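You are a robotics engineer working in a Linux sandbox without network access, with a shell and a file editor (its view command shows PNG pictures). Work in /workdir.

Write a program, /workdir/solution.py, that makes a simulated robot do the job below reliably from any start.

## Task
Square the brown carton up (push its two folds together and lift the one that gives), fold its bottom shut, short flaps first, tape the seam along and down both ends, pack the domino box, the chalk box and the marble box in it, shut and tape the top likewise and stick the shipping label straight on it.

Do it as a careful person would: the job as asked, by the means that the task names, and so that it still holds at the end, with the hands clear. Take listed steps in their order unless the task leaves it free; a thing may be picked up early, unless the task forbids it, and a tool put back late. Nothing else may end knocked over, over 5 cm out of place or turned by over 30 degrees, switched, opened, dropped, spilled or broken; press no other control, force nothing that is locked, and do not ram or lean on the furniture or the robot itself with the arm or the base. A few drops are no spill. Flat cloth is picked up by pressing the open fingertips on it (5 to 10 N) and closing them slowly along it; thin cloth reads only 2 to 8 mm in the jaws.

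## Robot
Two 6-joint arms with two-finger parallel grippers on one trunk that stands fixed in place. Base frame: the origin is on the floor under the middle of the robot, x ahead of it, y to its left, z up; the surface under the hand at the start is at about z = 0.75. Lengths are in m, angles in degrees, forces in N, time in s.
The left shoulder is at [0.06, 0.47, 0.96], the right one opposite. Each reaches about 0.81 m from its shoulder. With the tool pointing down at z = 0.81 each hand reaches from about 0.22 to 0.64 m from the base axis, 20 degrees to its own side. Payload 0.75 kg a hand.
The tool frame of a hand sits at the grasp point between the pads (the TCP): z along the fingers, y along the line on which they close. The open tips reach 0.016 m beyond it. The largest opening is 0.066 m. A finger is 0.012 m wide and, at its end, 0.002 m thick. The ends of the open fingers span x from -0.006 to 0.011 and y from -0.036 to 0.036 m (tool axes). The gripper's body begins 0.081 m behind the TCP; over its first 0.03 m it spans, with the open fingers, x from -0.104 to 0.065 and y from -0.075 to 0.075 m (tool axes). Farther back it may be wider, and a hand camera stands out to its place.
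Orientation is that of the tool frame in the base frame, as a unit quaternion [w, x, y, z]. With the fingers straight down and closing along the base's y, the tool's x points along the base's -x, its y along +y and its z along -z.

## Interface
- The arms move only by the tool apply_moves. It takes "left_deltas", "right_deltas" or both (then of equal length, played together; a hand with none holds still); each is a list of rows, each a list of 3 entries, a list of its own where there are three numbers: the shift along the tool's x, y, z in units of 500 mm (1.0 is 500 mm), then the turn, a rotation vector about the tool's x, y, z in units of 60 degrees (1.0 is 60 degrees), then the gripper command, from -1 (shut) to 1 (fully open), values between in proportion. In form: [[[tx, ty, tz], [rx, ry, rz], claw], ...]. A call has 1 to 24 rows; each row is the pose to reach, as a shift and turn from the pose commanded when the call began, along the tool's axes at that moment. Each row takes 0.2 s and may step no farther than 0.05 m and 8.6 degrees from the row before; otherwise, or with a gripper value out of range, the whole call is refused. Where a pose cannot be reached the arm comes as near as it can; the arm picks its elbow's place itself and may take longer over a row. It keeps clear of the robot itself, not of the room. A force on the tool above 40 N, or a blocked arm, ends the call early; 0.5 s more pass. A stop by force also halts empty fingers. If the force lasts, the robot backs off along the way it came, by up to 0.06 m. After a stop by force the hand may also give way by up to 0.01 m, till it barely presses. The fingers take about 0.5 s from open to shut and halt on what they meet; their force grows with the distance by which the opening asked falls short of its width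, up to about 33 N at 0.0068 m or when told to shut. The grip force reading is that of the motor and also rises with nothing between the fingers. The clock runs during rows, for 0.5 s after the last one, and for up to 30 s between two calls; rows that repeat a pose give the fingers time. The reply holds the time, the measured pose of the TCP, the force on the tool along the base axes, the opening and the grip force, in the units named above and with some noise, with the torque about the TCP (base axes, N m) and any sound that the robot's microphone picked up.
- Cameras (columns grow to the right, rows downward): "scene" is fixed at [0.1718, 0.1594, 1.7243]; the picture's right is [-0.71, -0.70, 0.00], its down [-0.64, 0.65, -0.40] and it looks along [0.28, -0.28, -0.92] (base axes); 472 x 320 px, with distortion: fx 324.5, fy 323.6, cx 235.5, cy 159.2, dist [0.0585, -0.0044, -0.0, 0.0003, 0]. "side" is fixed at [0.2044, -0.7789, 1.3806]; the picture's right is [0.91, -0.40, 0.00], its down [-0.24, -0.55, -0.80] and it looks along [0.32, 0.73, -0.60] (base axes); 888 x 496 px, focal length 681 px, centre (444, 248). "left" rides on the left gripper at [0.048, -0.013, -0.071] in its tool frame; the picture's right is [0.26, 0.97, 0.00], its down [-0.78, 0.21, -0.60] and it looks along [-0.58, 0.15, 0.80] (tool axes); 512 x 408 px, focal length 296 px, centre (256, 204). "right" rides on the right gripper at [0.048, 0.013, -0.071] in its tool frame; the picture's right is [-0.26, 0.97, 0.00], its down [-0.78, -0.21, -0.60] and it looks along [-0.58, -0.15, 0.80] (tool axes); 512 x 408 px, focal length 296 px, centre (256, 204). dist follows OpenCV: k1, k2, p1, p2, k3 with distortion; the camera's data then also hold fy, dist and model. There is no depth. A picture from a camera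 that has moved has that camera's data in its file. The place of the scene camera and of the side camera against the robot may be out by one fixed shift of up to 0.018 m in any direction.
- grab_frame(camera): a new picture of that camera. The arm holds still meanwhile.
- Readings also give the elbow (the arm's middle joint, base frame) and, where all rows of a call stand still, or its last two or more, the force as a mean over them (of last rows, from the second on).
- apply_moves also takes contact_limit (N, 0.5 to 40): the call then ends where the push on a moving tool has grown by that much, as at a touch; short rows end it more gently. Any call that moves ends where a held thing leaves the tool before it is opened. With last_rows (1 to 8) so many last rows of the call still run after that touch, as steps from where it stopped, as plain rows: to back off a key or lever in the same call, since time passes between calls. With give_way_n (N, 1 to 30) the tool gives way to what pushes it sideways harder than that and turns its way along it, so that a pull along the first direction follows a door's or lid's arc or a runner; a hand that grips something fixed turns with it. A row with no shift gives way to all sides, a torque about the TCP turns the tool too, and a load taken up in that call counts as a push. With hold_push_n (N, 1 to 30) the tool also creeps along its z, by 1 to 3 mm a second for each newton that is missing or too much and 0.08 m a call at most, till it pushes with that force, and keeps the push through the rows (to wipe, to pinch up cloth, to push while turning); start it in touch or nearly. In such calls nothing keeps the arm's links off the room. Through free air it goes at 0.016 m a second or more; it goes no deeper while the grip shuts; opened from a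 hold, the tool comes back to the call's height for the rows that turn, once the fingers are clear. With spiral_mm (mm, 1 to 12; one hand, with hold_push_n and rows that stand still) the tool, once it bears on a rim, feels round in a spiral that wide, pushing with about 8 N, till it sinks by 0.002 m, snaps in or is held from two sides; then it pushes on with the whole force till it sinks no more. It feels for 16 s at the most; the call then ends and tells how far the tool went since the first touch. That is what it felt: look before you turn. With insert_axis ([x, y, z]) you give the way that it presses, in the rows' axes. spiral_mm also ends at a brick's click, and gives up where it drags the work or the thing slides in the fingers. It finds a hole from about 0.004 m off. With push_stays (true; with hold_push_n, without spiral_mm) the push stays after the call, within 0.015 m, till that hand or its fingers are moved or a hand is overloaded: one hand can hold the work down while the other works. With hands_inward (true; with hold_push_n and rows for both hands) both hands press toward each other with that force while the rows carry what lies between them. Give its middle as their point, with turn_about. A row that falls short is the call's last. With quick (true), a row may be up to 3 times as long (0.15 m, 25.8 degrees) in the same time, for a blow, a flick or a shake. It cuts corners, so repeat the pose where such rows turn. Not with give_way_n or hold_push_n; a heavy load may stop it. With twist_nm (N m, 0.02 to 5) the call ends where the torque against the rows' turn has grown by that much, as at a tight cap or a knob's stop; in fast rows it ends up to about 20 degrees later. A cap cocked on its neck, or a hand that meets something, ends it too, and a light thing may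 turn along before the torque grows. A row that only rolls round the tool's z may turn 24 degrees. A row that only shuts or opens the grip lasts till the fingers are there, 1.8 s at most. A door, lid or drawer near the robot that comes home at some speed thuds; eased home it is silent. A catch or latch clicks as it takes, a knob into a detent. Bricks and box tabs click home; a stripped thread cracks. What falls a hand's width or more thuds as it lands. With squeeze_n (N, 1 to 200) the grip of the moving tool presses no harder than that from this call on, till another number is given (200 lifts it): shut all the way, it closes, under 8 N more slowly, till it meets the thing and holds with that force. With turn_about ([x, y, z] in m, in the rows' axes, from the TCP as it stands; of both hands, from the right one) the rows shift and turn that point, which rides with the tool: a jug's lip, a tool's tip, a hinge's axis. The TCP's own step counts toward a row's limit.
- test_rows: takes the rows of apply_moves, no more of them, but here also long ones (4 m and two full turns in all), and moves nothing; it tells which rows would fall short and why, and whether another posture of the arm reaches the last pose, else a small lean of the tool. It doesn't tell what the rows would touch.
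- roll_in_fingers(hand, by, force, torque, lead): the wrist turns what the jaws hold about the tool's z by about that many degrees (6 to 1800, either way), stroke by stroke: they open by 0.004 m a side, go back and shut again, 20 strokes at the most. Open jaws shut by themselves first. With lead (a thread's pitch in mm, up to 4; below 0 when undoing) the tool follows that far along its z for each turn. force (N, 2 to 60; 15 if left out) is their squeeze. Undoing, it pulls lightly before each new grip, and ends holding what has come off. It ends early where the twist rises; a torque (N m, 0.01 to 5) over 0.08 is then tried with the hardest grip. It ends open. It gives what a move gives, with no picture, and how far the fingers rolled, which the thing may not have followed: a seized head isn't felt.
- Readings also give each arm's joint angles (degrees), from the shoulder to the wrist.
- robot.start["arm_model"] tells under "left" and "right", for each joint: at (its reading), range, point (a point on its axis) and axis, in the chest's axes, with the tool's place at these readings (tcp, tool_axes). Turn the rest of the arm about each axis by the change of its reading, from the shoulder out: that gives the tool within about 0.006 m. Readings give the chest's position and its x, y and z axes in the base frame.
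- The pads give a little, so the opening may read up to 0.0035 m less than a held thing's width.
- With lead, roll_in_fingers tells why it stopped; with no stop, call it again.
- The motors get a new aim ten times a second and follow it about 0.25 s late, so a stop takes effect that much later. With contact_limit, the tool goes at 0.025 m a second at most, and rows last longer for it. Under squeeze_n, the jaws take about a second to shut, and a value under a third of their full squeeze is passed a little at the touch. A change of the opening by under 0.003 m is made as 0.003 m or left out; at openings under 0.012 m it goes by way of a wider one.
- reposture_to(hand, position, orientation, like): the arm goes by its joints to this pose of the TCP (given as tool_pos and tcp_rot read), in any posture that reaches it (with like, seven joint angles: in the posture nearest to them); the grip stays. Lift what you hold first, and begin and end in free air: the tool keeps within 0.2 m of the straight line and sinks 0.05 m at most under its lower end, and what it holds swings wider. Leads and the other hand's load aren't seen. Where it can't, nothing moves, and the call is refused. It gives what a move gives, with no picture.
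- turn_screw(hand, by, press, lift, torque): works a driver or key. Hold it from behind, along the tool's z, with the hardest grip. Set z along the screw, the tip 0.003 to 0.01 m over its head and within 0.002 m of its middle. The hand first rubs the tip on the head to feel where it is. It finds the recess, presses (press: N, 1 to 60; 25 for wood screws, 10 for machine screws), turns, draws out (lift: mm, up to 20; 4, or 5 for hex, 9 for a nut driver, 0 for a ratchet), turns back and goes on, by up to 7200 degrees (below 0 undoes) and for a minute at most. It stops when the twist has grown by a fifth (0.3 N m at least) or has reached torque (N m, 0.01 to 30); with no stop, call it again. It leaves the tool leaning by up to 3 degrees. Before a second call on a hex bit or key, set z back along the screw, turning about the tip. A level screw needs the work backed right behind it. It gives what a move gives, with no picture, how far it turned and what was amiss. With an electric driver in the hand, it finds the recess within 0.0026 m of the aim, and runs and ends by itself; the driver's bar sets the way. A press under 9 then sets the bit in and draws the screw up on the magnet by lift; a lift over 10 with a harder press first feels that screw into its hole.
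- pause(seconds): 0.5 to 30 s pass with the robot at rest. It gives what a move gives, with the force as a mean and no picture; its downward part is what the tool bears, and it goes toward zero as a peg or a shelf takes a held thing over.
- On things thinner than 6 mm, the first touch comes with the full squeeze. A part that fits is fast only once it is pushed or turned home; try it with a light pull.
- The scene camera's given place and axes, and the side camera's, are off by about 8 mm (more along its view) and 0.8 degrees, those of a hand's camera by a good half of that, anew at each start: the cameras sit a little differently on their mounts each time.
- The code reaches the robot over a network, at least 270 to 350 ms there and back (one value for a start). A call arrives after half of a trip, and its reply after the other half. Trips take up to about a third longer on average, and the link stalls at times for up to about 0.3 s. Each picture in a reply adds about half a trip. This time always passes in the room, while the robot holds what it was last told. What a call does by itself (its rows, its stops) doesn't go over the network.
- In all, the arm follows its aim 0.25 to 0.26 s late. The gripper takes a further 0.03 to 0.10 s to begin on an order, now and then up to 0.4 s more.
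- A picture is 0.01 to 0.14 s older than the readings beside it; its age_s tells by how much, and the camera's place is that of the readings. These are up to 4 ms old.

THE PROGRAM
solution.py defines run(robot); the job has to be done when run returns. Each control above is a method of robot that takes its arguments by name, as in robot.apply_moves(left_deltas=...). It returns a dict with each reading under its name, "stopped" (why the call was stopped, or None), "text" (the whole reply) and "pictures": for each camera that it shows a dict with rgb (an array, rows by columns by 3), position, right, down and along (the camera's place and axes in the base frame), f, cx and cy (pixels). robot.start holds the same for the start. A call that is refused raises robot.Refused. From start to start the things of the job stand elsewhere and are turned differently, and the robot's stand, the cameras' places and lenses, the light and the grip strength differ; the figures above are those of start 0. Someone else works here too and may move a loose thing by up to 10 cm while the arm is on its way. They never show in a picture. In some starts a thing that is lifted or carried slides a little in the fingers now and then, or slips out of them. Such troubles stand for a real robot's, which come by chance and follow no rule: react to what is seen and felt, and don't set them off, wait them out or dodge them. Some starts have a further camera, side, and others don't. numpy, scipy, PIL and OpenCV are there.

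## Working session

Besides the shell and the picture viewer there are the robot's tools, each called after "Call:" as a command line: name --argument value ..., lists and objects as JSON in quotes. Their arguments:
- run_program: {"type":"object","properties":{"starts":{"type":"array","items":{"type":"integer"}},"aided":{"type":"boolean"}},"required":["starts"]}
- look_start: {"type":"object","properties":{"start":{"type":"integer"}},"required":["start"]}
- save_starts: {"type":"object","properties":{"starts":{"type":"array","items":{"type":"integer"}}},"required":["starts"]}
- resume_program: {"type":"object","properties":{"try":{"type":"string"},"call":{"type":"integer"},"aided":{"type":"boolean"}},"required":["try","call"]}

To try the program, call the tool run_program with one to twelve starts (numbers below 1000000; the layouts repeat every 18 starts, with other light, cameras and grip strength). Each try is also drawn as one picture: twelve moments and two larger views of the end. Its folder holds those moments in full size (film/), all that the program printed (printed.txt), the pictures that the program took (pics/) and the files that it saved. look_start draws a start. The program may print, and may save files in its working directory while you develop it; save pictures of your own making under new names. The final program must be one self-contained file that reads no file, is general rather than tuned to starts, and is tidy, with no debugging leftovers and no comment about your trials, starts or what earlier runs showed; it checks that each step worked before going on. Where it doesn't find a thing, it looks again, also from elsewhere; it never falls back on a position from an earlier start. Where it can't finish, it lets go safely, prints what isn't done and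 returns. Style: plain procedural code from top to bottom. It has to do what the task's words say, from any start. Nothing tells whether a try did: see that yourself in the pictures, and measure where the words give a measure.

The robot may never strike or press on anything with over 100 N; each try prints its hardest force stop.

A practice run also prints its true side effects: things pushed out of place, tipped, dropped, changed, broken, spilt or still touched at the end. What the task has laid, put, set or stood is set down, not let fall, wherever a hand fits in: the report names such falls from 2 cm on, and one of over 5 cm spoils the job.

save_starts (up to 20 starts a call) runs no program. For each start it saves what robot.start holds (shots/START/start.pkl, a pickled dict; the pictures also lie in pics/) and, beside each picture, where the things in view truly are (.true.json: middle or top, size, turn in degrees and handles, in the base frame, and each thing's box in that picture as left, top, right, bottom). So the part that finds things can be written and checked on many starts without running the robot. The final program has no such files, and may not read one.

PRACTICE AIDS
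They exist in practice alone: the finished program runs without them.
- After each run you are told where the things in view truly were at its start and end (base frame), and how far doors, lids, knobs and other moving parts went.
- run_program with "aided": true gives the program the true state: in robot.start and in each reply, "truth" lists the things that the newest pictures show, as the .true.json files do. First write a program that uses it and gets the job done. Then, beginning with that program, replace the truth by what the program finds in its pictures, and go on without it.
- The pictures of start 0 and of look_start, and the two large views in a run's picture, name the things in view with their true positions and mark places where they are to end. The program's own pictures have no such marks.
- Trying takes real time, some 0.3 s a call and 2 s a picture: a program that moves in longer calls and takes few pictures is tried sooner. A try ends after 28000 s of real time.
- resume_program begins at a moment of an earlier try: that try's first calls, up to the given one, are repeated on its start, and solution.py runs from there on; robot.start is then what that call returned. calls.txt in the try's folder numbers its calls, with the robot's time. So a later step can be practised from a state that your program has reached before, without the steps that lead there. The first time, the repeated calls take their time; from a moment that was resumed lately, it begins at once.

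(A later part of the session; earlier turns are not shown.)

```bash
cd /workdir; wc -l src/*.py; cat src/a_base.py src/b_calib.py src/c_room.py
```

```text
   377 src/a_base.py
   166 src/b_calib.py
   180 src/c_room.py
   202 src/d_vision.py
   103 src/e_things.py
   159 src/f_look.py
   230 src/g_square.py
   139 src/h_turn.py
   162 src/i_fold.py
   265 src/j_tape.py
   183 src/k_pack.py
   115 src/l_label.py
    22 src/y_job.py
    29 src/z_run.py
  2332 total
from itertools import groupby, product

import cv2
import numpy as np
from scipy.sparse.csgraph import dijkstra
from scipy.spatial.distance import cdist
from scipy.spatial.transform import Rotation

HANDS = ('left', 'right')
X, Y, Z = np.eye(3)
S = {}          # what is known: the robot, its last readings, its calibration, the things


class Failed(Exception):
    """A step of the job that could not be done."""


def check(condition, complaint):
    if not condition:
        raise Failed(complaint)


# ---------------------------------------------------------------- geometry

def sind(a):
    return np.sin(np.radians(a))


def cosd(a):
    return np.cos(np.radians(a))


def norm(v):
    return float(np.linalg.norm(v))


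def unit(v):
    return np.asarray(v, float) / norm(v)


def ramp(x, a, b):
    """Goes from 0 at a to 1 at b."""
    return np.clip((x - a) / (b - a), 0, 1)


def wrap(a, period=360):
    return (a + period / 2) % period - period / 2


def heading(a):
    return np.array([cosd(a), sind(a), 0.0])


def yaw_of(v):
    return float(np.degrees(np.arctan2(v[1], v[0])))


def turn(degrees):
    """Rotation matrix of a rotation vector in degrees."""
    return cv2.Rodrigues(np.radians(np.array(degrees, float)))[0]


def turn_of(R):
    return np.degrees(Rotation.from_matrix(R).as_rotvec())


def axes_zy(z, y):
    """Tool axes with the fingers along z, closing as near along y as can be."""
    z = unit(z)
    y = unit(y - z * np.dot(y, z))
    return np.column_stack([np.cross(y, z), y, z])


def axes_zx(z, x):
    z = unit(z)
    x = unit(x - z * np.dot(x, z))
    return np.column_stack([x, np.cross(z, x), z])


def placed(point, R, offset):
    """The tool pose that brings the tool's point `offset` to `point`."""
    return point - R @ np.asarray(offset, float), R


def shifted(target, by):
    """A pose with its grip, shifted and without any push."""
    return (target[0] + by, *target[1:3])


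def backed(target, far, width=0.04):
    """A pose drawn back along the fingers, with these open."""
    return target[0] - target[1][:, 2] * far, target[1], claw(width)


# ---------------------------------------------------------------- the arms

LIMITS = np.array([[-175, 175], [-104, 70], [2, 178], [-175, 175], [-105, 126], [-175, 175]], float)
STIFFNESS = np.array([3.7, 3.7, 3.7, 0.9, 1.7, 0.18])      # N m for a degree
UPPER, FORE, HAND, BEND = 0.30594, 0.3, 0.1997, 11.31
SIDE = {'left': -1, 'right': 1}
OTHER = {'left': 'right', 'right': 'left'}
TIP = 0.016


def about_z(a):
    c, s = cosd(a), sind(a)
    return np.array([[c, -s, 0], [s, c, 0], [0, 0, 1.0]])


def about_y(a):
    c, s = cosd(a), sind(a)
    return np.array([[c, 0, s], [0, 1.0, 0], [-s, 0, c]])


def shoulder(hand):
    return np.array([0.06, -SIDE[hand] * 0.47, 0.96])


def links(hand, q):
    """Elbow, wrist, TCP and tool axes at the joint angles q."""
    s = SIDE[hand]
    A = about_z(s * q[0])
    B = A @ about_y(q[1] + q[2])
    R = B @ about_z(s * q[3]) @ about_y(q[4]) @ about_z(s * q[5])
    elbow = shoulder(hand) + A @ about_y(q[1] + BEND)[:, 2] * UPPER
    wrist = elbow + B[:, 2] * FORE
    return elbow, wrist, wrist + R[:, 2] * HAND, R


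def forward(hand, q):
    return links(hand, q)[2:]


def inverse(hand, p, R, near=None, margin=0.0):
    """Joint angles for a tool pose, in the posture nearest to `near`; None if there are none."""
    s = SIDE[hand]
    d = p - R[:, 2] * HAND - shoulder(hand)
    reach = norm(d)
    if not 0.1 < reach < UPPER + FORE - 0.002 - margin * 0.002:
        return None
    azimuth = yaw_of(d)
    down = np.degrees(np.arccos(d[2] / reach))
    q2 = down - BEND - np.degrees(np.arccos((UPPER ** 2 + reach ** 2 - FORE ** 2) / (2 * UPPER * reach)))
    pitch = down + np.degrees(np.arccos((FORE ** 2 + reach ** 2 - UPPER ** 2) / (2 * FORE * reach)))
    W = (about_z(azimuth) @ about_y(pitch)).T @ R
    found = []
    for f in (1, -1):
        q = np.array([s * azimuth, q2, pitch - q2, s * yaw_of(f * W[:, 2]),
                      f * np.degrees(np.arccos(np.clip(W[2, 2], -1, 1))), s * yaw_of([-f * W[2, 0], f * W[2, 1]])])
        if (q >= LIMITS[:, 0] + margin).all() and (q <= LIMITS[:, 1] - margin).all():
            found.append(q)
    near = np.array([30, 0, 90, 0, 90, 0]) if near is None else near
    return min(found, key=lambda q: np.abs(q - near).sum()) if found else None


def read_pose(hand):
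    w, x, y, z = S['read'][hand + '_tcp_rot']
    return np.array(S['read'][hand + '_tool_pos']), Rotation.from_quat([x, y, z, w]).as_matrix()


def read_joints(hand):
    coarse = np.delete(S['read'][hand + '_joint angles'], 2)
    fine = inverse(hand, *read_pose(hand), near=coarse)
    return coarse if fine is None or np.abs(fine - coarse).max() > 0.5 else fine


def joints(hand):
    """The true joint angles: the readings plus their calibrated offsets."""
    return read_joints(hand) + S[hand]['offset']


def pose(hand):
    return forward(hand, joints(hand))


def aim(hand):
    """What the hand was last told: position, axes, grip and push."""
    return (*forward(hand, S[hand]['aim']), S[hand]['grip'], S[hand]['push'])


def gap(hand):
    return S['read'][hand + '_finger_gap']


def claw(width):
    return float(np.clip(2 * width / 0.066 - 1, -1, 1))


def call(name, **arguments):
    reply = getattr(S['robot'], name)(**arguments)
    if 'time' in reply:
        S['read'] = reply
        S['heard'] += ''.join(line for line in reply['text'].split('\n') if line.startswith('heard'))
    return reply


def trailing(hand, q, way):
    """How far the soft joints stay behind their command when they move in the senses `way`."""
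    elbow, wrist, tcp, _ = links(hand, q)
    out = heading(SIDE[hand] * q[0])
    load = 9.81 * np.dot(0.85 * elbow + 0.99 * wrist + 0.36 * tcp - 2.2 * shoulder(hand), out)
    friction = np.array([0.17, 0.1 + 0.16 * load, 0.32, 0.23, 0.29, 0.23]) * S[hand]['friction']
    return friction * way + np.array([0, -0.06 - 0.17 * load, -0.5, 0.05, 0.12, 0])


def yielding(hand, q, forces):
    """How far the soft joints give way where the hand exerts forces: a list of (force, its point in tool axes)."""
    elbow, wrist, tcp, R = links(hand, q)
    s = SIDE[hand]
    across, fore = about_z(s * q[0])[:, 1], unit(wrist - elbow)
    axes = np.array([s * Z, across, across, s * fore, turn(fore * s * q[3]) @ across, s * R[:, 2]])
    origins = np.array([shoulder(hand), shoulder(hand), elbow, wrist, wrist, wrist])
    return sum((axes * np.cross(tcp + R @ point - origins, force)).sum(1) for force, point in forces) / STIFFNESS


def reposture(hand, q, command):
    """Have the robot take an arm to the joint angles q, at which its tool reads as `command`."""
    call('reposture_to', hand=hand, position=command[0].tolist(), like=np.insert(q - S[hand]['offset'], 2, 0).tolist(),
         orientation=np.roll(Rotation.from_matrix(command[1]).as_quat(), 1).tolist())
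    S[hand].update(command=command, aim=q, way=np.zeros(6), push=np.zeros(3))


def sync(hand):
    """Command the pose where the arm stands, so that the commanded pose is known exactly."""
    try:
        reposture(hand, joints(hand), read_pose(hand))
    except S['robot'].Refused:
        S[hand].update(command=read_pose(hand), aim=joints(hand), way=np.zeros(6), push=np.zeros(3))


def rows_of(hand, commands):
    p0, R0 = S[hand]['command']
    return [[(R0.T @ (p - p0) / 0.5).tolist(), (turn_of(R0.T @ R) / 60).tolist(), float(g)] for p, R, g in commands]


def empty(hand):
    """Note that a hand holds nothing and pushes with its fingertips."""
    S[hand].update(point=np.array([0, 0, TIP]), weight=(np.zeros(3), np.zeros(3)), load=None)


def idle(hand):
    return S[hand]['load'] is None and not S[hand]['push'].any()


def play(tracks, **options):
    """Run lists of (true joint angles, grip, push) for one or both arms. False if the robot stopped early."""
    commands = {hand: [] for hand in tracks}
    last = {hand: S[hand]['command'] for hand in tracks}
    for hand in tracks:
        S[hand]['aim'] = joints(hand)
    for k in range(max(len(track) for track in tracks.values())):
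        goal, parts = {}, 1
        for hand, track in tracks.items():
            q, grip, push = track[min(k, len(track) - 1)]
            arm = S[hand]
            arm['way'] = np.clip(arm['way'] + (q - arm['aim']) / 0.25, -1, 1)
            arm.update(aim=q, grip=grip, push=push)
            given = yielding(hand, q, [(push, arm['point']), arm['weight']])
            p, R = forward(hand, q - arm['offset'] + trailing(hand, q, arm['way']) + given)
            goal[hand] = p, turn_of(last[hand][1].T @ R)
            parts = max(parts, int(norm(p - last[hand][0]) / 0.049) + 1, int(norm(goal[hand][1]) / 8.4) + 1)
        for hand, (p, spin) in goal.items():
            p0, R0 = last[hand]
            commands[hand] += [(p0 + (p - p0) * i / parts, R0 @ turn(spin * i / parts), S[hand]['grip'])
                               for i in range(1, parts + 1)]
            last[hand] = commands[hand][-1][:2]
    for k in range(0, len(commands[hand]), 24):
        reply = call('apply_moves', **{h + '_deltas': rows_of(h, c[k:k + 24]) for h, c in commands.items()}, **options)
        for hand in tracks:
            S[hand]['command'] = commands[hand][k:k + 24][-1][:2]
        if reply['stopped'] or 'out of reach' in reply['text']:
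            pressing = {h: [(S[h]['aim'], S[h]['grip'], S[h]['push'])] for h in HANDS if h not in tracks and S[h]['push'].any()}
            for hand in HANDS:
                sync(hand)
            if pressing:
                play(pressing)
            return False
    return True


def track_of(hand, poses):
    """Joint angles, grip and push along a list of (position, axes[, grip[, push]])."""
    q, grip, track = S[hand]['aim'], S[hand]['grip'], []
    for target in poses:
        q, before = inverse(hand, target[0], target[1], near=q), q
        if q is None or (track and np.abs(q - before).max() > 60):
            raise Failed(f'the {hand} hand cannot reach {np.round(target[0], 3)}')
        grip = target[2] if len(target) > 2 else grip
        track.append((q, grip, target[3] if len(target) > 3 else np.zeros(3)))
    return track


def follow(hold=0, left=None, right=None, **options):
    """Move along lists of poses, one for each row."""
    lists = {hand: poses for hand, poses in zip(HANDS, (left, right)) if poses}
    return play({hand: track_of(hand, poses + poses[-1:] * hold) for hand, poses in lists.items()}, **options)


def between(a, b, count):
    """Poses from a to b. The grip is b's from the first; a push grows or fades on the way."""
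    spin = turn_of(a[1].T @ b[1])
    pushes = [end[3] if len(end) > 3 else np.zeros(3) for end in (a, b)]
    return [(a[0] + (b[0] - a[0]) * f, a[1] @ turn(spin * f), *b[2:3],
             *([pushes[0] + (pushes[1] - pushes[0]) * f] if len(b) > 2 else [])) for f in np.arange(1, count + 1) / count]


def rows_needed(a, b, step):
    return int(max(norm(b[0] - a[0]) / step, norm(turn_of(a[1].T @ b[1])) / min(7, step * 250))) + 1


def move(left=None, right=None, step=0.035, **options):
    """Move one or both tools in a straight line to (position, axes[, grip])."""
    goals = {hand: goal for hand, goal in zip(HANDS, (left, right)) if goal is not None}
    count = max(rows_needed(aim(hand), goal, step) for hand, goal in goals.items())
    return follow(**{hand: between(aim(hand), goal, count) for hand, goal in goals.items()}, **options)


def shift(hand, by, push=None, **options):
    p, R, grip, _ = aim(hand)
    return move(**{hand: (p + by, R, grip, np.zeros(3) if push is None else push)}, **options)


def sweep(poses_at, a, b, step, **options):
    """Move along the poses that a function gives by hand, for values from a to b."""
    poses = [poses_at(value) for value in np.linspace(a, b, int(abs(b - a) / step + 0.99) + 1)[1:]]
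    return follow(**{hand: [both[hand] for both in poses] for hand in poses[0]}, **options)


def move_exactly(step=0.004, **goals):
    """Move to poses in free air and make up for what the arms fall short. Gives that extra way by hand."""
    extra = {hand: np.zeros(3) for hand in goals}
    for _ in range(3):
        move(**{hand: shifted(goal, extra[hand]) for hand, goal in goals.items()}, step=step, hold=1)
        misses = {hand: goal[0] - pose(hand)[0] for hand, goal in goals.items()}
        if max(map(norm, misses.values())) < 0.0012:
            break
        extra = {hand: np.clip(extra[hand] + 0.7 * misses[hand], -0.006, 0.006) for hand in goals}
    return extra


def set_grip(hand, grip, hold=2, **options):
    return play({hand: [(S[hand]['aim'], grip, S[hand]['push'])] * (1 + hold)}, **options)


def joint_track(hand, way, grip, step):
    """Rows that lead by the joints through a list of joint angles."""
    track, grip = [], S[hand]['grip'] if grip is None else grip
    for a, b in zip([S[hand]['aim'], *way], way):
        poses = [forward(hand, q) for q in np.linspace(a, b, 11)]
        count = 10 * max(max(norm(m[0] - n[0]) / step, norm(turn_of(m[1].T @ n[1])) / (190 * step))
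                         for m, n in zip(poses, poses[1:]))
        count = int(max(count, np.abs(b - a).max() / 12)) + 1
        track += [(q, grip, np.zeros(3)) for q in np.linspace(a, b, count + 1)[1:]]
    return track


def swing_joints(hand, way, grip=None, step=0.04):
    """Move by the joints through a list of joint angles. Rows cannot turn the wrist over, so the robot does that."""
    for flipped, part in groupby(way, lambda q: q[4] < 0):
        part = list(part)
        if flipped != (S[hand]['aim'][4] < 0):
            try:
                reposture(hand, part[0], forward(hand, part[0] - S[hand]['offset']))
            except S['robot'].Refused:
                return False
        if not play({hand: joint_track(hand, part, grip, step)}):
            return False
    return True


def carry(hand, poses):
    """Move along poses with something in the hand, going on after a stop. False if it has been lost."""
    for _ in range(3):
        if follow(**{hand: poses}, hold=1) or gap(hand) < 0.001:
            break
        poses = poses[int(np.argmin([rows_needed(aim(hand), target, 0.004) for target in poses])):]
    return gap(hand) >= 0.001


# ---------------------------------------------------------------- cameras and their calibration

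SURVEY = {
    'left': [[67, 0, 110, -21, 75, 52], [67, -5, 112, -21, 53, 111], [38, 30, 58, 7, 93, 89],
             [0, 19, 117, 78, 80, 24], [33, 6, 128, 97, 45, 23], [-9, 8, 131, 79, 69, -12],
             [38, 29, 65, 18, 89, -50], [18, 15, 82, 14, 88, -94], [72, 0, 109, -34, 90, -26]],
    'right': [[39, 21, 68, 5, 102, 79], [56, 8, 102, -24, 70, 96], [53, -16, 121, 26, 43, 61],
< truncated lines 403-439 >
..., R2 = links(other, shot['other'] + S[other]['offset'])
    ball = 0.05 * np.vstack([np.eye(3), -np.eye(3)])
    points = p2 + gripper_points(0.05) @ R2.T
    shot['masks'] = [p + finger @ R.T, p + finger * [1, -1, 1] @ R.T, points[:2 * len(FINGER)], points[2 * len(FINGER):],
                     np.vstack([wrist + ball, elbow + ball])]
    shot['masks'] += [at + S[h]['load'] @ axes.T for h, at, axes in ((hand, p, R), (other, p2, R2)) if S[h]['load'] is not None]
    return shot


def project(shot, points):
    local = (np.asarray(points, float) - shot['p']) @ shot['R']
    return shot['c'] + shot['f'] * local[..., :2] / np.maximum(local[..., 2:], 1e-3)


def rays(shot, pixels):
    flat = (np.asarray(pixels, float) - shot['c']) / shot['f']
    return np.concatenate([flat, np.ones(flat.shape[:-1] + (1,))], -1) @ shot['R'].T


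def on_level(shot, pixels, z):
    d = rays(shot, pixels)
    return shot['p'] + d * ((z - shot['p'][2]) / np.minimum(d[..., 2], -1e-3))[..., None]


def feature_tracks(shots):
    """Spots of texture seen in three or more pictures: picture index, spot index, pixel, first guess of the spots."""
    sift = cv2.SIFT_create(2500, contrastThreshold=0.01)
    found = []
    for shot in shots:
        keys, words = sift.detectAndCompute(cv2.cvtColor(shot['rgb'], cv2.COLOR_RGB2GRAY), None)
        pixels = np.array([key.pt for key in keys]) - 0.25
        spots = on_level(shot, pixels, 0.76)
        keep = (spots[:, 0] > 0.15) & (spots[:, 0] < 1.0) & (np.abs(spots[:, 1]) < 0.7)
        found.append((pixels[keep], words[keep], spots[keep]))
    group = {}
    for i, (pa, wa, sa) in enumerate(found):
        for j, (pb, wb, sb) in enumerate(found[:i]):
            pairs = np.array([(m[0].queryIdx, m[0].trainIdx) for m in cv2.BFMatcher().knnMatch(wa, wb, k=2)
                              if len(m) == 2 and m[0].distance < 0.78 * m[1].distance], int).reshape(-1, 2)
            a, b = pairs.T
            pairs = pairs[(np.linalg.norm(sa[a] - sb[b], axis=1) < 0.13) & (np.linalg.norm(pa[a] - pb[b], axis=1) > 4)]
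            if len(pairs) < 12:
                continue
            _, good = cv2.findEssentialMat((pa[pairs[:, 0]] - shots[i]['c']) / shots[i]['f'],
                                           (pb[pairs[:, 1]] - shots[j]['c']) / shots[j]['f'],
                                           np.eye(3), cv2.RANSAC, 0.999, 1 / shots[i]['f'])
            if good is not None and (good > 0).sum() >= 12:
                for a, b in pairs[good.ravel() > 0]:
                    joined = group.get((i, a), {(i, a)}) | group.get((j, b), {(j, b)})
                    group.update({member: joined for member in joined})
    tracks = sorted({tuple(sorted(t)) for t in group.values() if len(t) >= 3 and len({i for i, _ in t}) == len(t)})
    if len(tracks) < 60:
        raise Failed('too little texture on the table to calibrate the arms')
    return (np.array([i for t in tracks for i, _ in t]), np.array([n for n, t in enumerate(tracks) for _ in t]),
            np.array([found[i][0][k] for t in tracks for i, k in t]),
            np.array([np.median([found[i][2][k] for i, k in t], axis=0) for t in tracks]))


def corrected(hand, x):
    """Joint offsets and camera mount of one hand out of the vector of both hands' corrections."""
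    x = x[:12] if hand == 'left' else x[12:]
    return x[:6], (S[hand]['mount'][0] + x[6:9] / 1000, S[hand]['mount'][1] @ turn(x[9:]))


def adjust(shots, tracks):
    """Bundle adjustment of the joint offsets, the camera mounts and the spots."""
    view, spot, pixels, first = tracks
    spread = np.array([2, 1, 1, 4, 2, 4, 5, 5, 5, 0.5, 0.5, 0.5] * 2)
    centre, focal = np.array([s['c'] for s in shots])[view], np.array([s['f'] for s in shots])[view, None]

    def misses(x, spots):
        fixes = {hand: corrected(hand, x) for hand in HANDS}
        places = [camera_pose(s['hand'], s['q'] + fixes[s['hand']][0], fixes[s['hand']][1]) for s in shots]
        local = np.einsum('nij,ni->nj', np.array([R for _, R in places])[view],
                          spots[spot] - np.array([p for p, _ in places])[view])
        return centre + focal * local[:, :2] / local[:, 2:] - pixels

    x, spots = np.zeros(24), first.copy()
    for k in range(24):
        r = misses(x, spots)
        weight = 2 / np.sqrt(1 + (r ** 2).sum(1) / max(0.7, 30 * 0.75 ** k) ** 2)[:, None, None]
        Jx = np.stack([(misses(x + d, spots) - r) / 1e-4 for d in np.eye(24) * 1e-4], -1) * weight
        Js = np.stack([(misses(x, spots + d) - r) / 1e-6 for d in np.eye(3) * 1e-6], -1) * weight
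        hold = 1 / (0.03 if k < 6 else 0.2) ** 2
        D, B, g = np.tile(np.eye(3) * hold, (len(spots), 1, 1)), np.zeros((len(spots), 3, 24)), (spots - first) * hold
        np.add.at(D, spot, np.einsum('nki,nkj->nij', Js, Js))
        np.add.at(B, spot, np.einsum('nki,nkj->nij', Js, Jx))
        np.add.at(g, spot, np.einsum('nki,nk->ni', Js, r * weight[..., 0]))
        D = np.linalg.inv(D)
        A = np.einsum('nki,nkj->ij', Jx, Jx) + np.diag(spread ** -2) - np.einsum('nki,nkj->ij', B, D @ B)
        step = -np.linalg.solve(A, np.einsum('nki,nk->i', Jx, r * weight[..., 0]) + x / spread ** 2
                                - np.einsum('nki,nk->i', D @ B, g))
        x = x + step
        spots = spots - np.einsum('nij,nj->ni', D, g + B @ step)
    if np.median(np.linalg.norm(misses(x, spots), axis=1)) > 1.2:
        raise Failed('the pictures do not agree, so the arms are not calibrated')
    return x


def calibrate():
    """Look at the table from many sides and work out the true joint angles and camera places."""
    shots, lags = [], {hand: [] for hand in HANDS}
    for k in range(len(SURVEY['left'])):
        play({hand: joint_track(hand, [np.array(SURVEY[hand][k], float)], 1.0, 0.04) for hand in HANDS})
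        call('pause', seconds=0.5)
        for hand in HANDS:
            arm = S[hand]
            lags[hand].append((trailing(hand, arm['aim'], arm['way']) - trailing(hand, arm['aim'], 0 * arm['way']),
                               arm['aim'] - joints(hand)))
            shots.append(picture(hand))
    x = adjust(shots, feature_tracks(shots))
    for hand in HANDS:
        arm = S[hand]
        given, short = np.moveaxis(np.array(lags[hand]), 1, 0)
        arm['friction'] = 1 + (given * short).sum(0) / ((given ** 2).sum(0) + 0.4)
        arm['offset'], arm['mount'] = corrected(hand, x)
        arm['aim'] = arm['aim'] + arm['offset']
    for shot in shots[-2:]:
        free = free_view(dict(situated(shot), masks=shot['masks'][:2]))
        S[shot['hand']]['view'] = dict(f=shot['f'], c=shot['c'], free=free)
    return [situated(shot) for shot in shots]


# ---------------------------------------------------------------- room to move

def block(centre, size, R=np.eye(3)):
    return np.array(centre, float), R, np.array(size, float) / 2


def outline(low, high, spacing=0.022):
    """Points along the edges of a box."""
    lines = [np.linspace(a, b, int(abs(b - a) / spacing) + 2) for a, b in zip(low, high)]
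    grid = np.stack(np.meshgrid(*lines, indexing='ij'), -1).reshape(-1, 3)
    return grid[((grid == np.array(low)) | (grid == np.array(high))).sum(1) >= 2]


TRUNK = [block([-0.07, 0, 0.80], [0.52, 1.4, 0.08]), block([0, 0, 1.3], [0.07, 0.07, 1.0])]
HOUSING = np.vstack([outline([-0.017, -0.075, -0.097], [0.017, 0.075, -0.078]),
                     outline([0.02, -0.03, -0.092], [0.068, 0.03, -0.068]),
                     outline([-0.104, -0.026, -0.14], [-0.035, 0.026, -0.09]),
                     outline([-0.035, -0.028, -0.24], [0.028, 0.028, -0.1], 0.035)])
FINGER = np.array([[x, y, z] for z, xs, ys in ((0.016, (-0.003, 0.008), (0.002,)), (-0.003, (-0.01, 0.013), (0, 0.01)),
                                               (-0.022, (-0.018, 0.019), (0, 0.018)), (-0.04, (-0.025, 0.025), (0.005, 0.025)),
                                               (-0.06, (-0.025, 0.025), (0.005, 0.03))) for x in xs for y in ys])
FINGER_ROOT = np.array([[-0.03, 0.0, -0.085], [-0.03, 0.05, -0.085], [0.02, 0.04, -0.05]])
PARKED = {'left': np.array([25.0, -25, 125, 0, 75, 20]), 'right': np.array([25.0, -25, 125, 0, 75, 20])}


def gripper_points(width):
    finger = FINGER + [0, width / 2, 0]
    return np.vstack([finger, finger * [1, -1, 1], HOUSING])


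def body(hand, q, grip=None):
    """Points on a hand, its forearm and what it holds, with a radius for each."""
    elbow, wrist, p, R = links(hand, q)
    points = gripper_points(gap(hand) if grip is None else (grip + 1) * 0.033)
    points = p + (points if S[hand]['load'] is None else np.vstack([points, S[hand]['load']])) @ R.T
    return np.vstack([points, np.linspace(wrist, elbow, 9)]), np.r_[np.zeros(len(points)), np.full(9, 0.045)]


def room(*without):
    """The blocks of everything known to stand around."""
    boxes = TRUNK + [block([0.7, 0, S['table'] - 0.05], [1.2, 2, 0.1])] * ('table' not in without)
    return boxes + [box for name in S['things'] if name not in without for box in shape_at(name)[1]]


def clearance(solid, boxes):
    """The smallest distance of a body from the blocks; below zero where it is in one."""
    centres, axes, halves = map(np.array, zip(*boxes))
    d = np.abs((solid[0] - centres[:, None]) @ axes) - halves[:, None]
    return float((np.linalg.norm(np.maximum(d, 0), axis=-1) + np.minimum(d.max(-1), 0) - solid[1]).min())


def apart(a, b):
    return float((cdist(a[0], b[0]) - a[1][:, None] - b[1]).min())


def joint_way(hand, poses, first):
    """Joint angles along the poses, beginning in the posture nearest to `first`; None where there is no such way."""
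    way, q = [], first
    for target in poses:
        q = inverse(hand, target[0], target[1], near=q, margin=4)
        if q is None or (way and np.abs(q - way[-1]).max() > 110):
            return None
        way.append(q)
    return np.array(way)


def ease(way):
    """Degrees that a way keeps from the joints' ends and from a straight wrist or elbow."""
    return float(min((way - LIMITS[:, 0]).min(), (LIMITS[:, 1] - way).min(), np.abs(way[:, 4]).min() - 12,
                     way[:, 2].min() - 25))


def postures(hand, poses):
    """The ways along the poses with the wrist bent either way."""
    ways = {bend: joint_way(hand, poses, np.array([0, 0, 0, 0, 900 * bend, 0])) for bend in (1, -1)}
    return [way for bend, way in ways.items() if way is not None and (bend * way[:, 4] > 12).all()]


def effort(a, b):
    """About the seconds that it takes from one set of joint angles to another."""
    return np.linalg.norm((a - b) * [1.4, 1.4, 1.2, 0.7, 0.9, 0.7], axis=-1) / 40


def rate(hand, poses, boxes, wanted=0.02):
    """The best posture for a list of poses: what speaks against it (infinite if it cannot be done), and its joint angles."""
    best = np.inf, None
    for way in postures(hand, poses):
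        free = min(clearance(body(hand, q, target[2] if len(target) > 2 else None), boxes) for q, target in zip(way, poses))
        cost = (4 * ramp(ease(way), 16, -8) ** 2 + 6 * max(0, 1 - free / wanted) ** 2 + 0.04 * effort(way[0], S[hand]['aim'])
                + 0.2 * (way[0, 4] * S[hand]['aim'][4] < 0))
        if free > 0 and cost < best[0]:
            best = cost, way
    return best


def choose(hand, options, poses_of, boxes, wanted=0.02):
    """Out of (cost, option) pairs the option whose poses suit the arm best, with its joint angles."""
    best = np.inf, None, None
    for price, option in sorted(options, key=lambda pair: pair[0]):
        if price < best[0]:
            cost, way = rate(hand, poses_of(option), boxes, wanted)
            best = min(best, (price + cost, option, way), key=lambda entry: entry[0])
    if best[2] is None:
        raise Failed(f'the {hand} arm has no room or no reach')
    return best[1:]


def route(hand, goal, grip):
    """Joint angles to pass on a free way to the goal; None if there is none. The wrist flips only by itself."""
    start, boxes, other = S[hand]['aim'], room(), body(OTHER[hand], joints(OTHER[hand]))

    def free(q):
        solid = body(hand, q, grip)
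        return min(clearance(solid, boxes), apart(solid, other) - 0.01)

    def passable(a, b):
        return all(free(q) > min(0.03, *(room_there + 0.05 * effort(q, end) for end, room_there in ends)) - 0.004
                   for q in np.linspace(a, b, int(effort(a, b) * 14) + 2))

    ends, nodes, flips = [(q, free(q)) for q in (start, goal)], [start, goal], []
    if start[4] * goal[4] > 0 and passable(start, goal):
        return [goal]
    for q in (start, goal):
        p, R = forward(hand, q)
        nodes += [inverse(hand, p + by * far, R, q, 6) for by in (Z, -R[:, 2], Z - R[:, 2]) for far in (0.05, 0.11)]
    nodes = nodes[:2] + [q for q in nodes[2:] if q is not None and abs(q[4]) > 16]
    random = np.random.default_rng(0)
    for k in range(500):
        q = start + (goal - start) * random.uniform() + random.normal([0, -15, 5, 0, 0, 0], 12 + k / 15)
        q = np.clip(q, LIMITS[:, 0] + 12, LIMITS[:, 1] - 12)
        q[4] = 18 if start[4] * goal[4] < 0 and k % 2 else q[4]
        if len(nodes) < 120 and abs(q[4]) >= 18 and q[2] > 35 and free(q) > 0.04:
            flips += [len(nodes)] if q[4] == 18 else []
            nodes += [q, q * [1, 1, 1, 1, -1, 1]] if q[4] == 18 else [q]
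    nodes = np.array(nodes)
    cost = np.where(nodes[:, None, 4] * nodes[:, 4] > 0, effort(nodes[:, None], nodes) + 0.3, 0)
    for k in flips:
        cost[k, k + 1] = cost[k + 1, k] = 1
    passed = set()
    for _ in range(600):
        before, path = dijkstra(cost, indices=0, return_predecessors=True)[1], [1]
        if before[1] < 0:
            return None
        while path[0]:
            path.insert(0, before[path[0]])
        for a, b in zip(path, path[1:]):
            if (a, b) not in passed and not passable(nodes[a], nodes[b]):
                cost[a, b] = cost[b, a] = 0
                break
            passed.add((a, b))
        else:
            return list(nodes[path[1:]])


def travel(hand, goal, grip=None):
    """Take an arm to the joint angles `goal`, clear of everything known. An idle other arm may have to give way."""
    other = OTHER[hand]
    for _ in range(3):
        way = route(hand, goal, grip)
        if way is None and idle(other):
            swing_joints(other, route(other, PARKED[other], None) or [])
            way = route(hand, goal, grip)
        check(way, f'the {hand} arm finds no free way')
        if swing_joints(hand, way, grip) and np.abs(joints(hand) - goal).max() < 12:
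            return
        sync(hand)
    raise Failed(f'the {hand} arm is held up on its way')


def park(hand):
    travel(hand, PARKED[hand])


def make_room(hand, way):
    """Park the other arm if it stands idle near the way of this one."""
    other = body(OTHER[hand], joints(OTHER[hand]))
    if idle(OTHER[hand]) and min(apart(body(hand, q), other) for q in way) < 0.05:
        park(OTHER[hand])
```

```bash
cd /workdir; cat src/d_vision.py src/e_things.py
```

```text
# ---------------------------------------------------------------- fitting shapes to pictures

def line_edges(*corners, piece=0.02):
    """A chain of straight lines cut into short pieces: an array of (start, end)."""
    chains = [np.linspace(a, b, int(norm(np.subtract(b, a)) / piece + 0.7) + 1) for a, b in zip(corners, corners[1:])]
    return np.concatenate([np.stack([chain[:-1], chain[1:]], 1) for chain in chains])


def ring_edges(centre, radius, count, first=0, last=360):
    points = centre + radius * np.array([heading(a) for a in np.linspace(first, last, count + 1)])
    return np.stack([points[:-1], points[1:]], 1)


def block_edges(box):
    centre, R, half = box
    pieces = []
    for k in range(3):
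        line = np.linspace(-half[k], half[k], int(half[k] * 100 + 0.63) + 1)[:, None] * R[:, k]
        for i, j in ((1, 1), (1, -1), (-1, 1), (-1, -1)):
            points = centre + line + i * half[k - 1] * R[:, k - 1] + j * half[k - 2] * R[:, k - 2]
            pieces.append(np.stack([points[:-1], points[1:]], 1))
    return np.concatenate(pieces)


def shape_of(blocks):
    """A shape is an array of edge pieces with a list of the blocks that fill it."""
    return np.concatenate([block_edges(box) for box in blocks]), list(blocks)


def moved(shape, p, R):
    return p + shape[0] @ R.T, [(p + R @ centre, R @ axes, half) for centre, axes, half in shape[1]]


def hidden(eye, points, blocks):
    """Which points are hidden from the eye by the blocks."""
    out = np.zeros(len(points), bool)
    for centre, R, half in blocks:
        start, way = (eye - centre) @ R, (points - eye) @ R + 1e-9
        a, b = (0.0004 - half - start) / way, (half - 0.0004 - start) / way
        near, far = np.minimum(a, b).max(1), np.maximum(a, b).min(1)
        out |= (near < far) & (near < 1) & (far > 0)
    return out


def free_view(shot):
    """The pixels of a picture that show neither the hand's own fingers, nor the other arm, nor a load."""
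    if 'free' not in shot:
        free = np.zeros(shot['rgb'].shape[:2], np.uint8)
        free[3:-3, 3:-3] = 1
        for points in shot['masks']:
            points = points[(points - shot['p']) @ shot['R'][:, 2] > 0.008]
            if len(points) > 2:
                hull = cv2.convexHull(np.clip(project(shot, points), -3000, 3000).astype(np.int32))
                cv2.fillConvexPoly(free, hull, 0)
                cv2.polylines(free, [hull], True, 0, 16)
        shot['free'] = free
    return shot['free']


def slopes(shot, blur):
    """The colour steps across the picture's columns and rows, as relative changes."""
    level = np.log(shot['rgb'].astype(np.float32) + 25)
    level = cv2.GaussianBlur(level + 1.5 * (level - level.mean(2, keepdims=True)), (0, 0), blur)
    return [cv2.Sobel(level, cv2.CV_32F, *way, ksize=1) * 1.25 * (blur + 0.5) for way in ((1, 0), (0, 1))]


def sample(image, pixels):
    flat = pixels.reshape(-1, 2).astype(np.float32)
    padded = np.resize(flat, (len(flat) // 1000 + 1, 1000, 2))
    values = cv2.remap(image, padded, None, cv2.INTER_LINEAR).reshape(padded.size // 2, -1)
    return values[:len(flat)].reshape(pixels.shape[:-1] + values.shape[1:])


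def edge_strength(shot, steps, ends, samples=4, most=1.0):
    """How clearly each piece with these ends (..., 2, 2) lies on an edge of the picture, and how much it counts."""
    along = ends[..., 1, :] - ends[..., 0, :]
    length = np.linalg.norm(along, axis=-1) + 1e-6
    pixels = ends[..., :1, :] + (np.arange(samples)[:, None] + 0.5) / samples * along[..., None, :]
    right, down = (sample(image, pixels).mean(-2) for image in steps)
    step = np.linalg.norm(right * along[..., 1:] - down * along[..., :1], axis=-1) / length
    seen = sample(free_view(shot), pixels).min((-1, -2)) * np.minimum(length / 10, 1)
    return (np.log1p(np.minimum(step, most) / 0.03) - 0.7) * seen, seen


def in_sight(shot, shape, others=()):
    middle = shape[0].mean(1)
    return ~hidden(shot['p'], middle, [*shape[1], *others]) & ((middle - shot['p']) @ shot['R'][:, 2] > 0.03)


def best_shots(shots, shape, count):
    """The pictures that show most of a shape."""
    def shown(shot):
        ends = project(shot, shape[0][in_sight(shot, shape)])
        return (sample(free_view(shot), ends).min((1, 2)) * np.linalg.norm(ends[:, 1] - ends[:, 0], axis=1) ** 0.5).sum()
    return sorted(shots, key=shown, reverse=True)[:count] if len(shots) > count else shots


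def distinct(found, keep, angle):
    """The best few places out of (score, x, y, yaw) that differ from each other."""
    best = []
    for _, x, y, yaw in sorted(found, reverse=True):
        if len(best) < keep and all(np.hypot(x - b[0], y - b[1]) > 0.025 or abs(wrap(yaw - b[2])) > angle for b in best):
            best.append((x, y, yaw))
    return best


def edge_places(shots, model, guess, yaws, reach, keep, bare=0.0):
    """The likeliest places of a model within `reach` of a guess and with so much bare table round, going by its edges."""
    line = np.arange(-reach, reach + 0.001, 0.008)
    grid = np.stack(np.meshgrid(line, line, [0], indexing='ij'), -1).reshape(-1, 3)
    grid = grid[bare_round(guess[:3] + grid) >= bare] if bare else grid
    steps, found = [slopes(shot, 3.5) for shot in shots], []
    for yaw in yaws:
        shape, score = model(np.r_[guess[:3], yaw, guess[4:]]), np.zeros(len(grid))
        for shot, step in zip(shots, steps):
            seen = in_sight(shot, shape)
            pieces = shape[0][seen][::1 + seen.sum() // 90]
            if len(pieces):
                ends = project(shot, grid[:, None, None] + pieces).astype(np.float32)
                score += edge_strength(shot, step, ends, 1, 0.25)[0].sum(1) * seen.sum() / len(pieces)
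        found += [(score[k], *(guess[:2] + grid[k, :2]), yaw) for k in np.argsort(-score)[:12]]
    return [np.r_[x, y, guess[2], yaw, guess[4:]] for x, y, yaw in distinct(found, keep, 14)]


def coloured(shot, hue):
    """How well each pixel agrees with a hue in degrees, or with white for None."""
    tone, depth, light = np.moveaxis(cv2.cvtColor(shot['rgb'].astype(np.float32) / 255, cv2.COLOR_RGB2HSV), 2, 0)
    if hue is None:
        return ramp(depth, 0.22, 0.12) * ramp(light, 0.55, 0.7)
    width = 20 if abs(wrap(hue - 20)) < 30 else 32
    return ramp(np.abs(wrap(tone - hue)), width, width / 2) * ramp(depth, 0.12, 0.22) * ramp(light, 0.1, 0.2)


CELL = 0.004
CELLS = np.stack(np.meshgrid(np.arange(0.1, 0.9, CELL), np.arange(-0.85, 0.65, CELL), indexing='ij'), -1)


def bare_round(points):
    """How far the table is bare, or covered by the carton alone, round each point."""
    cells = np.clip(np.round((points[..., :2] - CELLS[0, 0]) / CELL).astype(int), 0, np.array(CELLS.shape[:2]) - 1)
    return S['bare'][cells[..., 0], cells[..., 1]]


def colour_map(shots, hue, z):
    """How well each cell of the level z agrees with a hue, mostly by the pictures that show it steeply and near."""
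    points = np.dstack([CELLS, np.full(CELLS.shape[:2], z)])
    total, count = np.zeros(CELLS.shape[:2]), np.full(CELLS.shape[:2], 0.15)
    for shot in shots:
        pixels = project(shot, points)
        sight = points - shot['p']
        seen = sample(free_view(shot), pixels)[..., 0] * (sight @ shot['R'][:, 2] > 0.03)
        seen = seen * sight[..., 2] ** 2 / (sight ** 2).sum(-1) ** 2
        total, count = total + seen * sample(coloured(shot, hue), pixels)[..., 0], count + seen
    return total / count


def colour_places(shots, hue, z, patches, yaws, keep):
    """The likeliest (x, y, yaw) of a thing whose top at the level z has patches (x, y, length, width) of a hue."""
    picture_of, found = colour_map(shots, hue, z), []
    line = np.arange(-55, 56) * CELL
    around = np.stack(np.meshgrid(line, line, indexing='ij'), -1)
    for yaw in yaws:
        local = around @ about_z(yaw)[:2, :2]
        outside = np.array([(np.abs(local - patch[:2]) - np.divide(patch[2:], 2)).max(-1) for patch in patches])
        inner, rim = outside.min(0) < 0, (outside.min(0) > 0.014) & (outside[0] < 0.034)
        score = cv2.filter2D(picture_of, -1, inner / inner.sum() - 2.5 * rim / rim.sum(), borderType=cv2.BORDER_CONSTANT)
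        peaks = (score > 0.12) & (score == cv2.dilate(score, np.ones((9, 9), np.uint8)))
        found += [(value, *cell, yaw) for value, cell in zip(score[peaks], CELLS[peaks])]
    return distinct(found, keep, 180)


def refine(shots, model, guess, steps, others=(), blurs=(3, 1.6, 1.2, 0.9)):
    """Adjust the parameters of a model that have a step, till its edges lie on the pictures' edges.

    Gives the parameters, the edges' mean strength and their total strength."""
    x, steps = np.array(guess, float), np.diag(steps)[np.nonzero(steps)]
    random, size = np.random.default_rng(0), len(steps)
    for blur in blurs:
        shape, offsets, tables, weights, rates = model(x), np.arange(-15, 16) * blur * 0.4, [], [], []
        changed = np.array([model(x + step)[0].mean(1) for step in steps])
        for shot in shots:
            seen = in_sight(shot, shape, others)
            ends = project(shot, shape[0][seen])
            normal = (ends[:, 1] - ends[:, 0])[:, ::-1] * [1, -1]
            normal /= np.linalg.norm(normal, axis=1)[:, None] + 1e-9
            table, weight = edge_strength(shot, slopes(shot, blur), ends[:, None] + offsets[:, None, None] * normal[:, None, None])
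            rate_of = ((project(shot, changed[:, seen]) - project(shot, shape[0][seen].mean(1))) * normal).sum(-1)
            used = weight[:, 15] > 0
            tables, weights, rates = tables + [table[used]], weights + [weight[used, 15]], rates + [rate_of[:, used]]
        table, rates, kept = np.vstack(tables), np.hstack(rates) / (blur * 0.4), np.zeros((1, size))
        for spread in (blur + 1.5) * 0.82 ** np.arange(20):
            moves = (random.uniform(size=(160, size)) < 3 / size) * random.normal(0, spread, (160, size))
            trials = np.vstack([kept, kept[random.integers(len(kept), size=160)] + moves])
            at = np.clip(15 + trials @ rates, 0, 29.999)
            row, low = np.arange(len(table)), at.astype(int)
            total = (table[row, low] * (1 + low - at) + table[row, low + 1] * (at - low)).sum(1)
            order = np.argsort(0.02 * (trials ** 2).sum(1) - total)
            kept = trials[order[:2 + int(4 * spread)]]
        x = x + kept[0] @ steps
    return x, float(total[order[0]] / max(np.hstack(weights).sum(), 12)), float(total[order[0]])


# ---------------------------------------------------------------- the things of the job

BOARD = 0.006       # the thickness of the boards that things lie on
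TABLE_BEFORE_STAND = 0.44       # how far the table reaches toward the robot from the leaflet's stand
WOOD = 32           # the hue of the table and of card
ITEMS = {'domino box': (0.14, 0.05, 0.034), 'chalk box': (0.09, 0.054, 0.028), 'marble box': (0.055, 0.055, 0.045)}
LABEL = np.array([0.057, 0.038, 0.075])         # half its length, half its width, its height on the feeder
ROLL, ROLLER, HANDLE = np.array([[0, 0, 0.029], [0.104, -0.06, 0.029], [-0.127, -0.0255, 0.029]])      # on the lying gun


def rectangle(x0, x1, y0, y1, z):
    return line_edges((x0, y0, z), (x1, y0, z), (x1, y1, z), (x0, y1, z), (x0, y0, z))


SHAPES = {name: shape_of([block(Z * size[2] / 2, size)]) for name, size in ITEMS.items()}
SHAPES['label'] = (np.concatenate([rectangle(-LABEL[0], LABEL[0], -LABEL[1], LABEL[1], LABEL[2]),
                                   rectangle(-0.024, 0.082, -0.057, 0.057, 0.073)[::2]]
                                  + [line_edges((x, y * 0.039, 0.074), (x, y * 0.049, 0.074))
                                     for x in (-0.0325, -0.025) for y in (1, -1)]),
                   [block([0.03, 0, 0.0365], [0.106, 0.116, 0.073]), block([-0.028, 0, 0.072], [0.058, 0.076, 0.002])])
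SHAPES['gun'] = (np.concatenate([block_edges(block(HANDLE, [0.13, 0.0215, 0.027])), ring_edges(ROLL + Z * 0.023, 0.0545, 24),
                                 ring_edges(ROLL + Z * 0.023, 0.038, 20), ring_edges(ROLLER + Z * 0.023, 0.013, 8)]),
                 [block(HANDLE, [0.13, 0.0215, 0.027]), block(ROLLER - Z * 0.004, [0.026, 0.026, 0.05])]
                 + [block(ROLL - Z * 0.004, [0.1, 0.042, 0.05], about_z(a)) for a in (0, 45, 90, 135)])
SHAPES['stand'] = shape_of([block(about_y(30) @ [0.002, 0, 0.1535], [0.004, 0.425, 0.307], about_y(30))])
TOPS = {        # hue, height, patches of that hue, the turn after which these look alike, and after which the thing does
    'domino box': (124, 0.034, [(0, 0, 0.14, 0.05)], 180, 180),
    'chalk box': (214, 0.028, [(0, 0, 0.09, 0.054)], 180, 180),
    'marble box': (272, 0.045, [(0, 0, 0.055, 0.055)], 90, 90),
    'label': (None, LABEL[2], [(0, 0, 0.114, 0.076)], 180, 360),
    'gun': (0, 0.047, [(0, 0, 0.068, 0.068), (*HANDLE[:2], 0.13, 0.024)], 360, 360)}

# A thing's place is (x, y, z, yaw). The carton's goes on: pitch, roll, the angle between its walls, and the
# angles of its flaps (near, far, left, right; upper end first), counted inward from straight.
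YAW, PITCH, TILT, SHEAR, NEAR, FAR, LEFT, RIGHT = range(3, 11)
LONG, WIDE, HIGH, FLAP, CARD = 0.11, 0.075, 0.0505, 0.075, 0.0035        # the first three are halves


def carton_axes(x):
    return about_z(x[YAW]) @ about_y(x[PITCH]) @ turn(X * x[TILT])


def carton_blocks(x):
    """Four walls and eight flaps about the carton's middle, with x along the long walls and z along the folds."""
    side = heading(180 - x[SHEAR])
    out = np.cross(side, Z)
    walls, flaps = [], []
    for end in (1, -1):
        for middle, normal, half, high in ((-X * LONG, -out, WIDE, HIGH - CARD), (X * LONG, out, WIDE, HIGH - CARD),
                                           (side * WIDE, Y, LONG, HIGH), (-side * WIDE, -Y, LONG, HIGH)):
            middle, along, angle = middle + normal * CARD / 2, np.cross(Z, normal), x[NEAR + len(flaps)]
            way = end * Z * cosd(angle) - normal * sind(angle)
            flaps.append(block(middle + end * Z * high + way * FLAP / 2, [CARD, 2 * half - 0.003, FLAP],
                               np.column_stack([np.cross(along, way), along, way])))
            walls.append(block(middle, [CARD, 2 * half, 2 * high], np.column_stack([normal, along, Z])))
    return walls[:4] + flaps


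def model_of(name):
    """The function that gives a thing's shape from its place."""
    if name == 'carton':
        return lambda x: moved(shape_of(carton_blocks(x)), x[:3], carton_axes(x))
    return lambda x: moved(SHAPES[name], x[:3], about_z(x[YAW]))


def shape_at(name):
    return model_of(name)(S['things'][name])


def others_than(name):
    return [box for other in S['things'] if other != name for box in shape_at(other)[1]]


def best_fit(name, shots, guesses, steps):
    """The fit with most edge strength from several guesses: place, mean strength, total strength."""
    model, others = model_of(name), others_than(name)
    fits = [refine(best_shots(shots, model(guess), 6), model, guess, steps, others, (3, 1.6)) for guess in guesses]
    if not fits:
        return None, 0, 0
    x = max(fits, key=lambda fit: fit[1] * fit[2])[0]
    return refine(best_shots(shots, model(x), 6), model, x, steps, others, (1.6, 1.2, 0.9))


def likeliest(name, shots):
    """The likeliest place of a box, the label or the gun in pictures, with its edges' mean and total strength."""
    hue, top, patches, alike, same = TOPS[name]
    z = S['things'][name][2] if name in S['things'] else S['table'] + BOARD
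    model, guesses = model_of(name), []
    for x, y, yaw in colour_places(shots, hue, z + top, patches, range(0, alike, 10), 3):
        for guess in np.array([[x, y, z, yaw + more] for more in range(0, same, alike)]):
            guesses += edge_places(best_shots(shots, model(guess), 4), model, guess, guess[YAW] + np.arange(-24, 25, 4), 0.008, 2)
    return best_fit(name, shots, guesses, [0.001, 0.001, 0.0005, 0.8])


def locate(name, shots):
    """True, with its place noted, if a box, the label or the gun shows clearly in the pictures."""
    x, strength, total = likeliest(name, shots)
    if strength > 1.9 and total > 30:
        S['things'][name] = x
        return True
    return False
```

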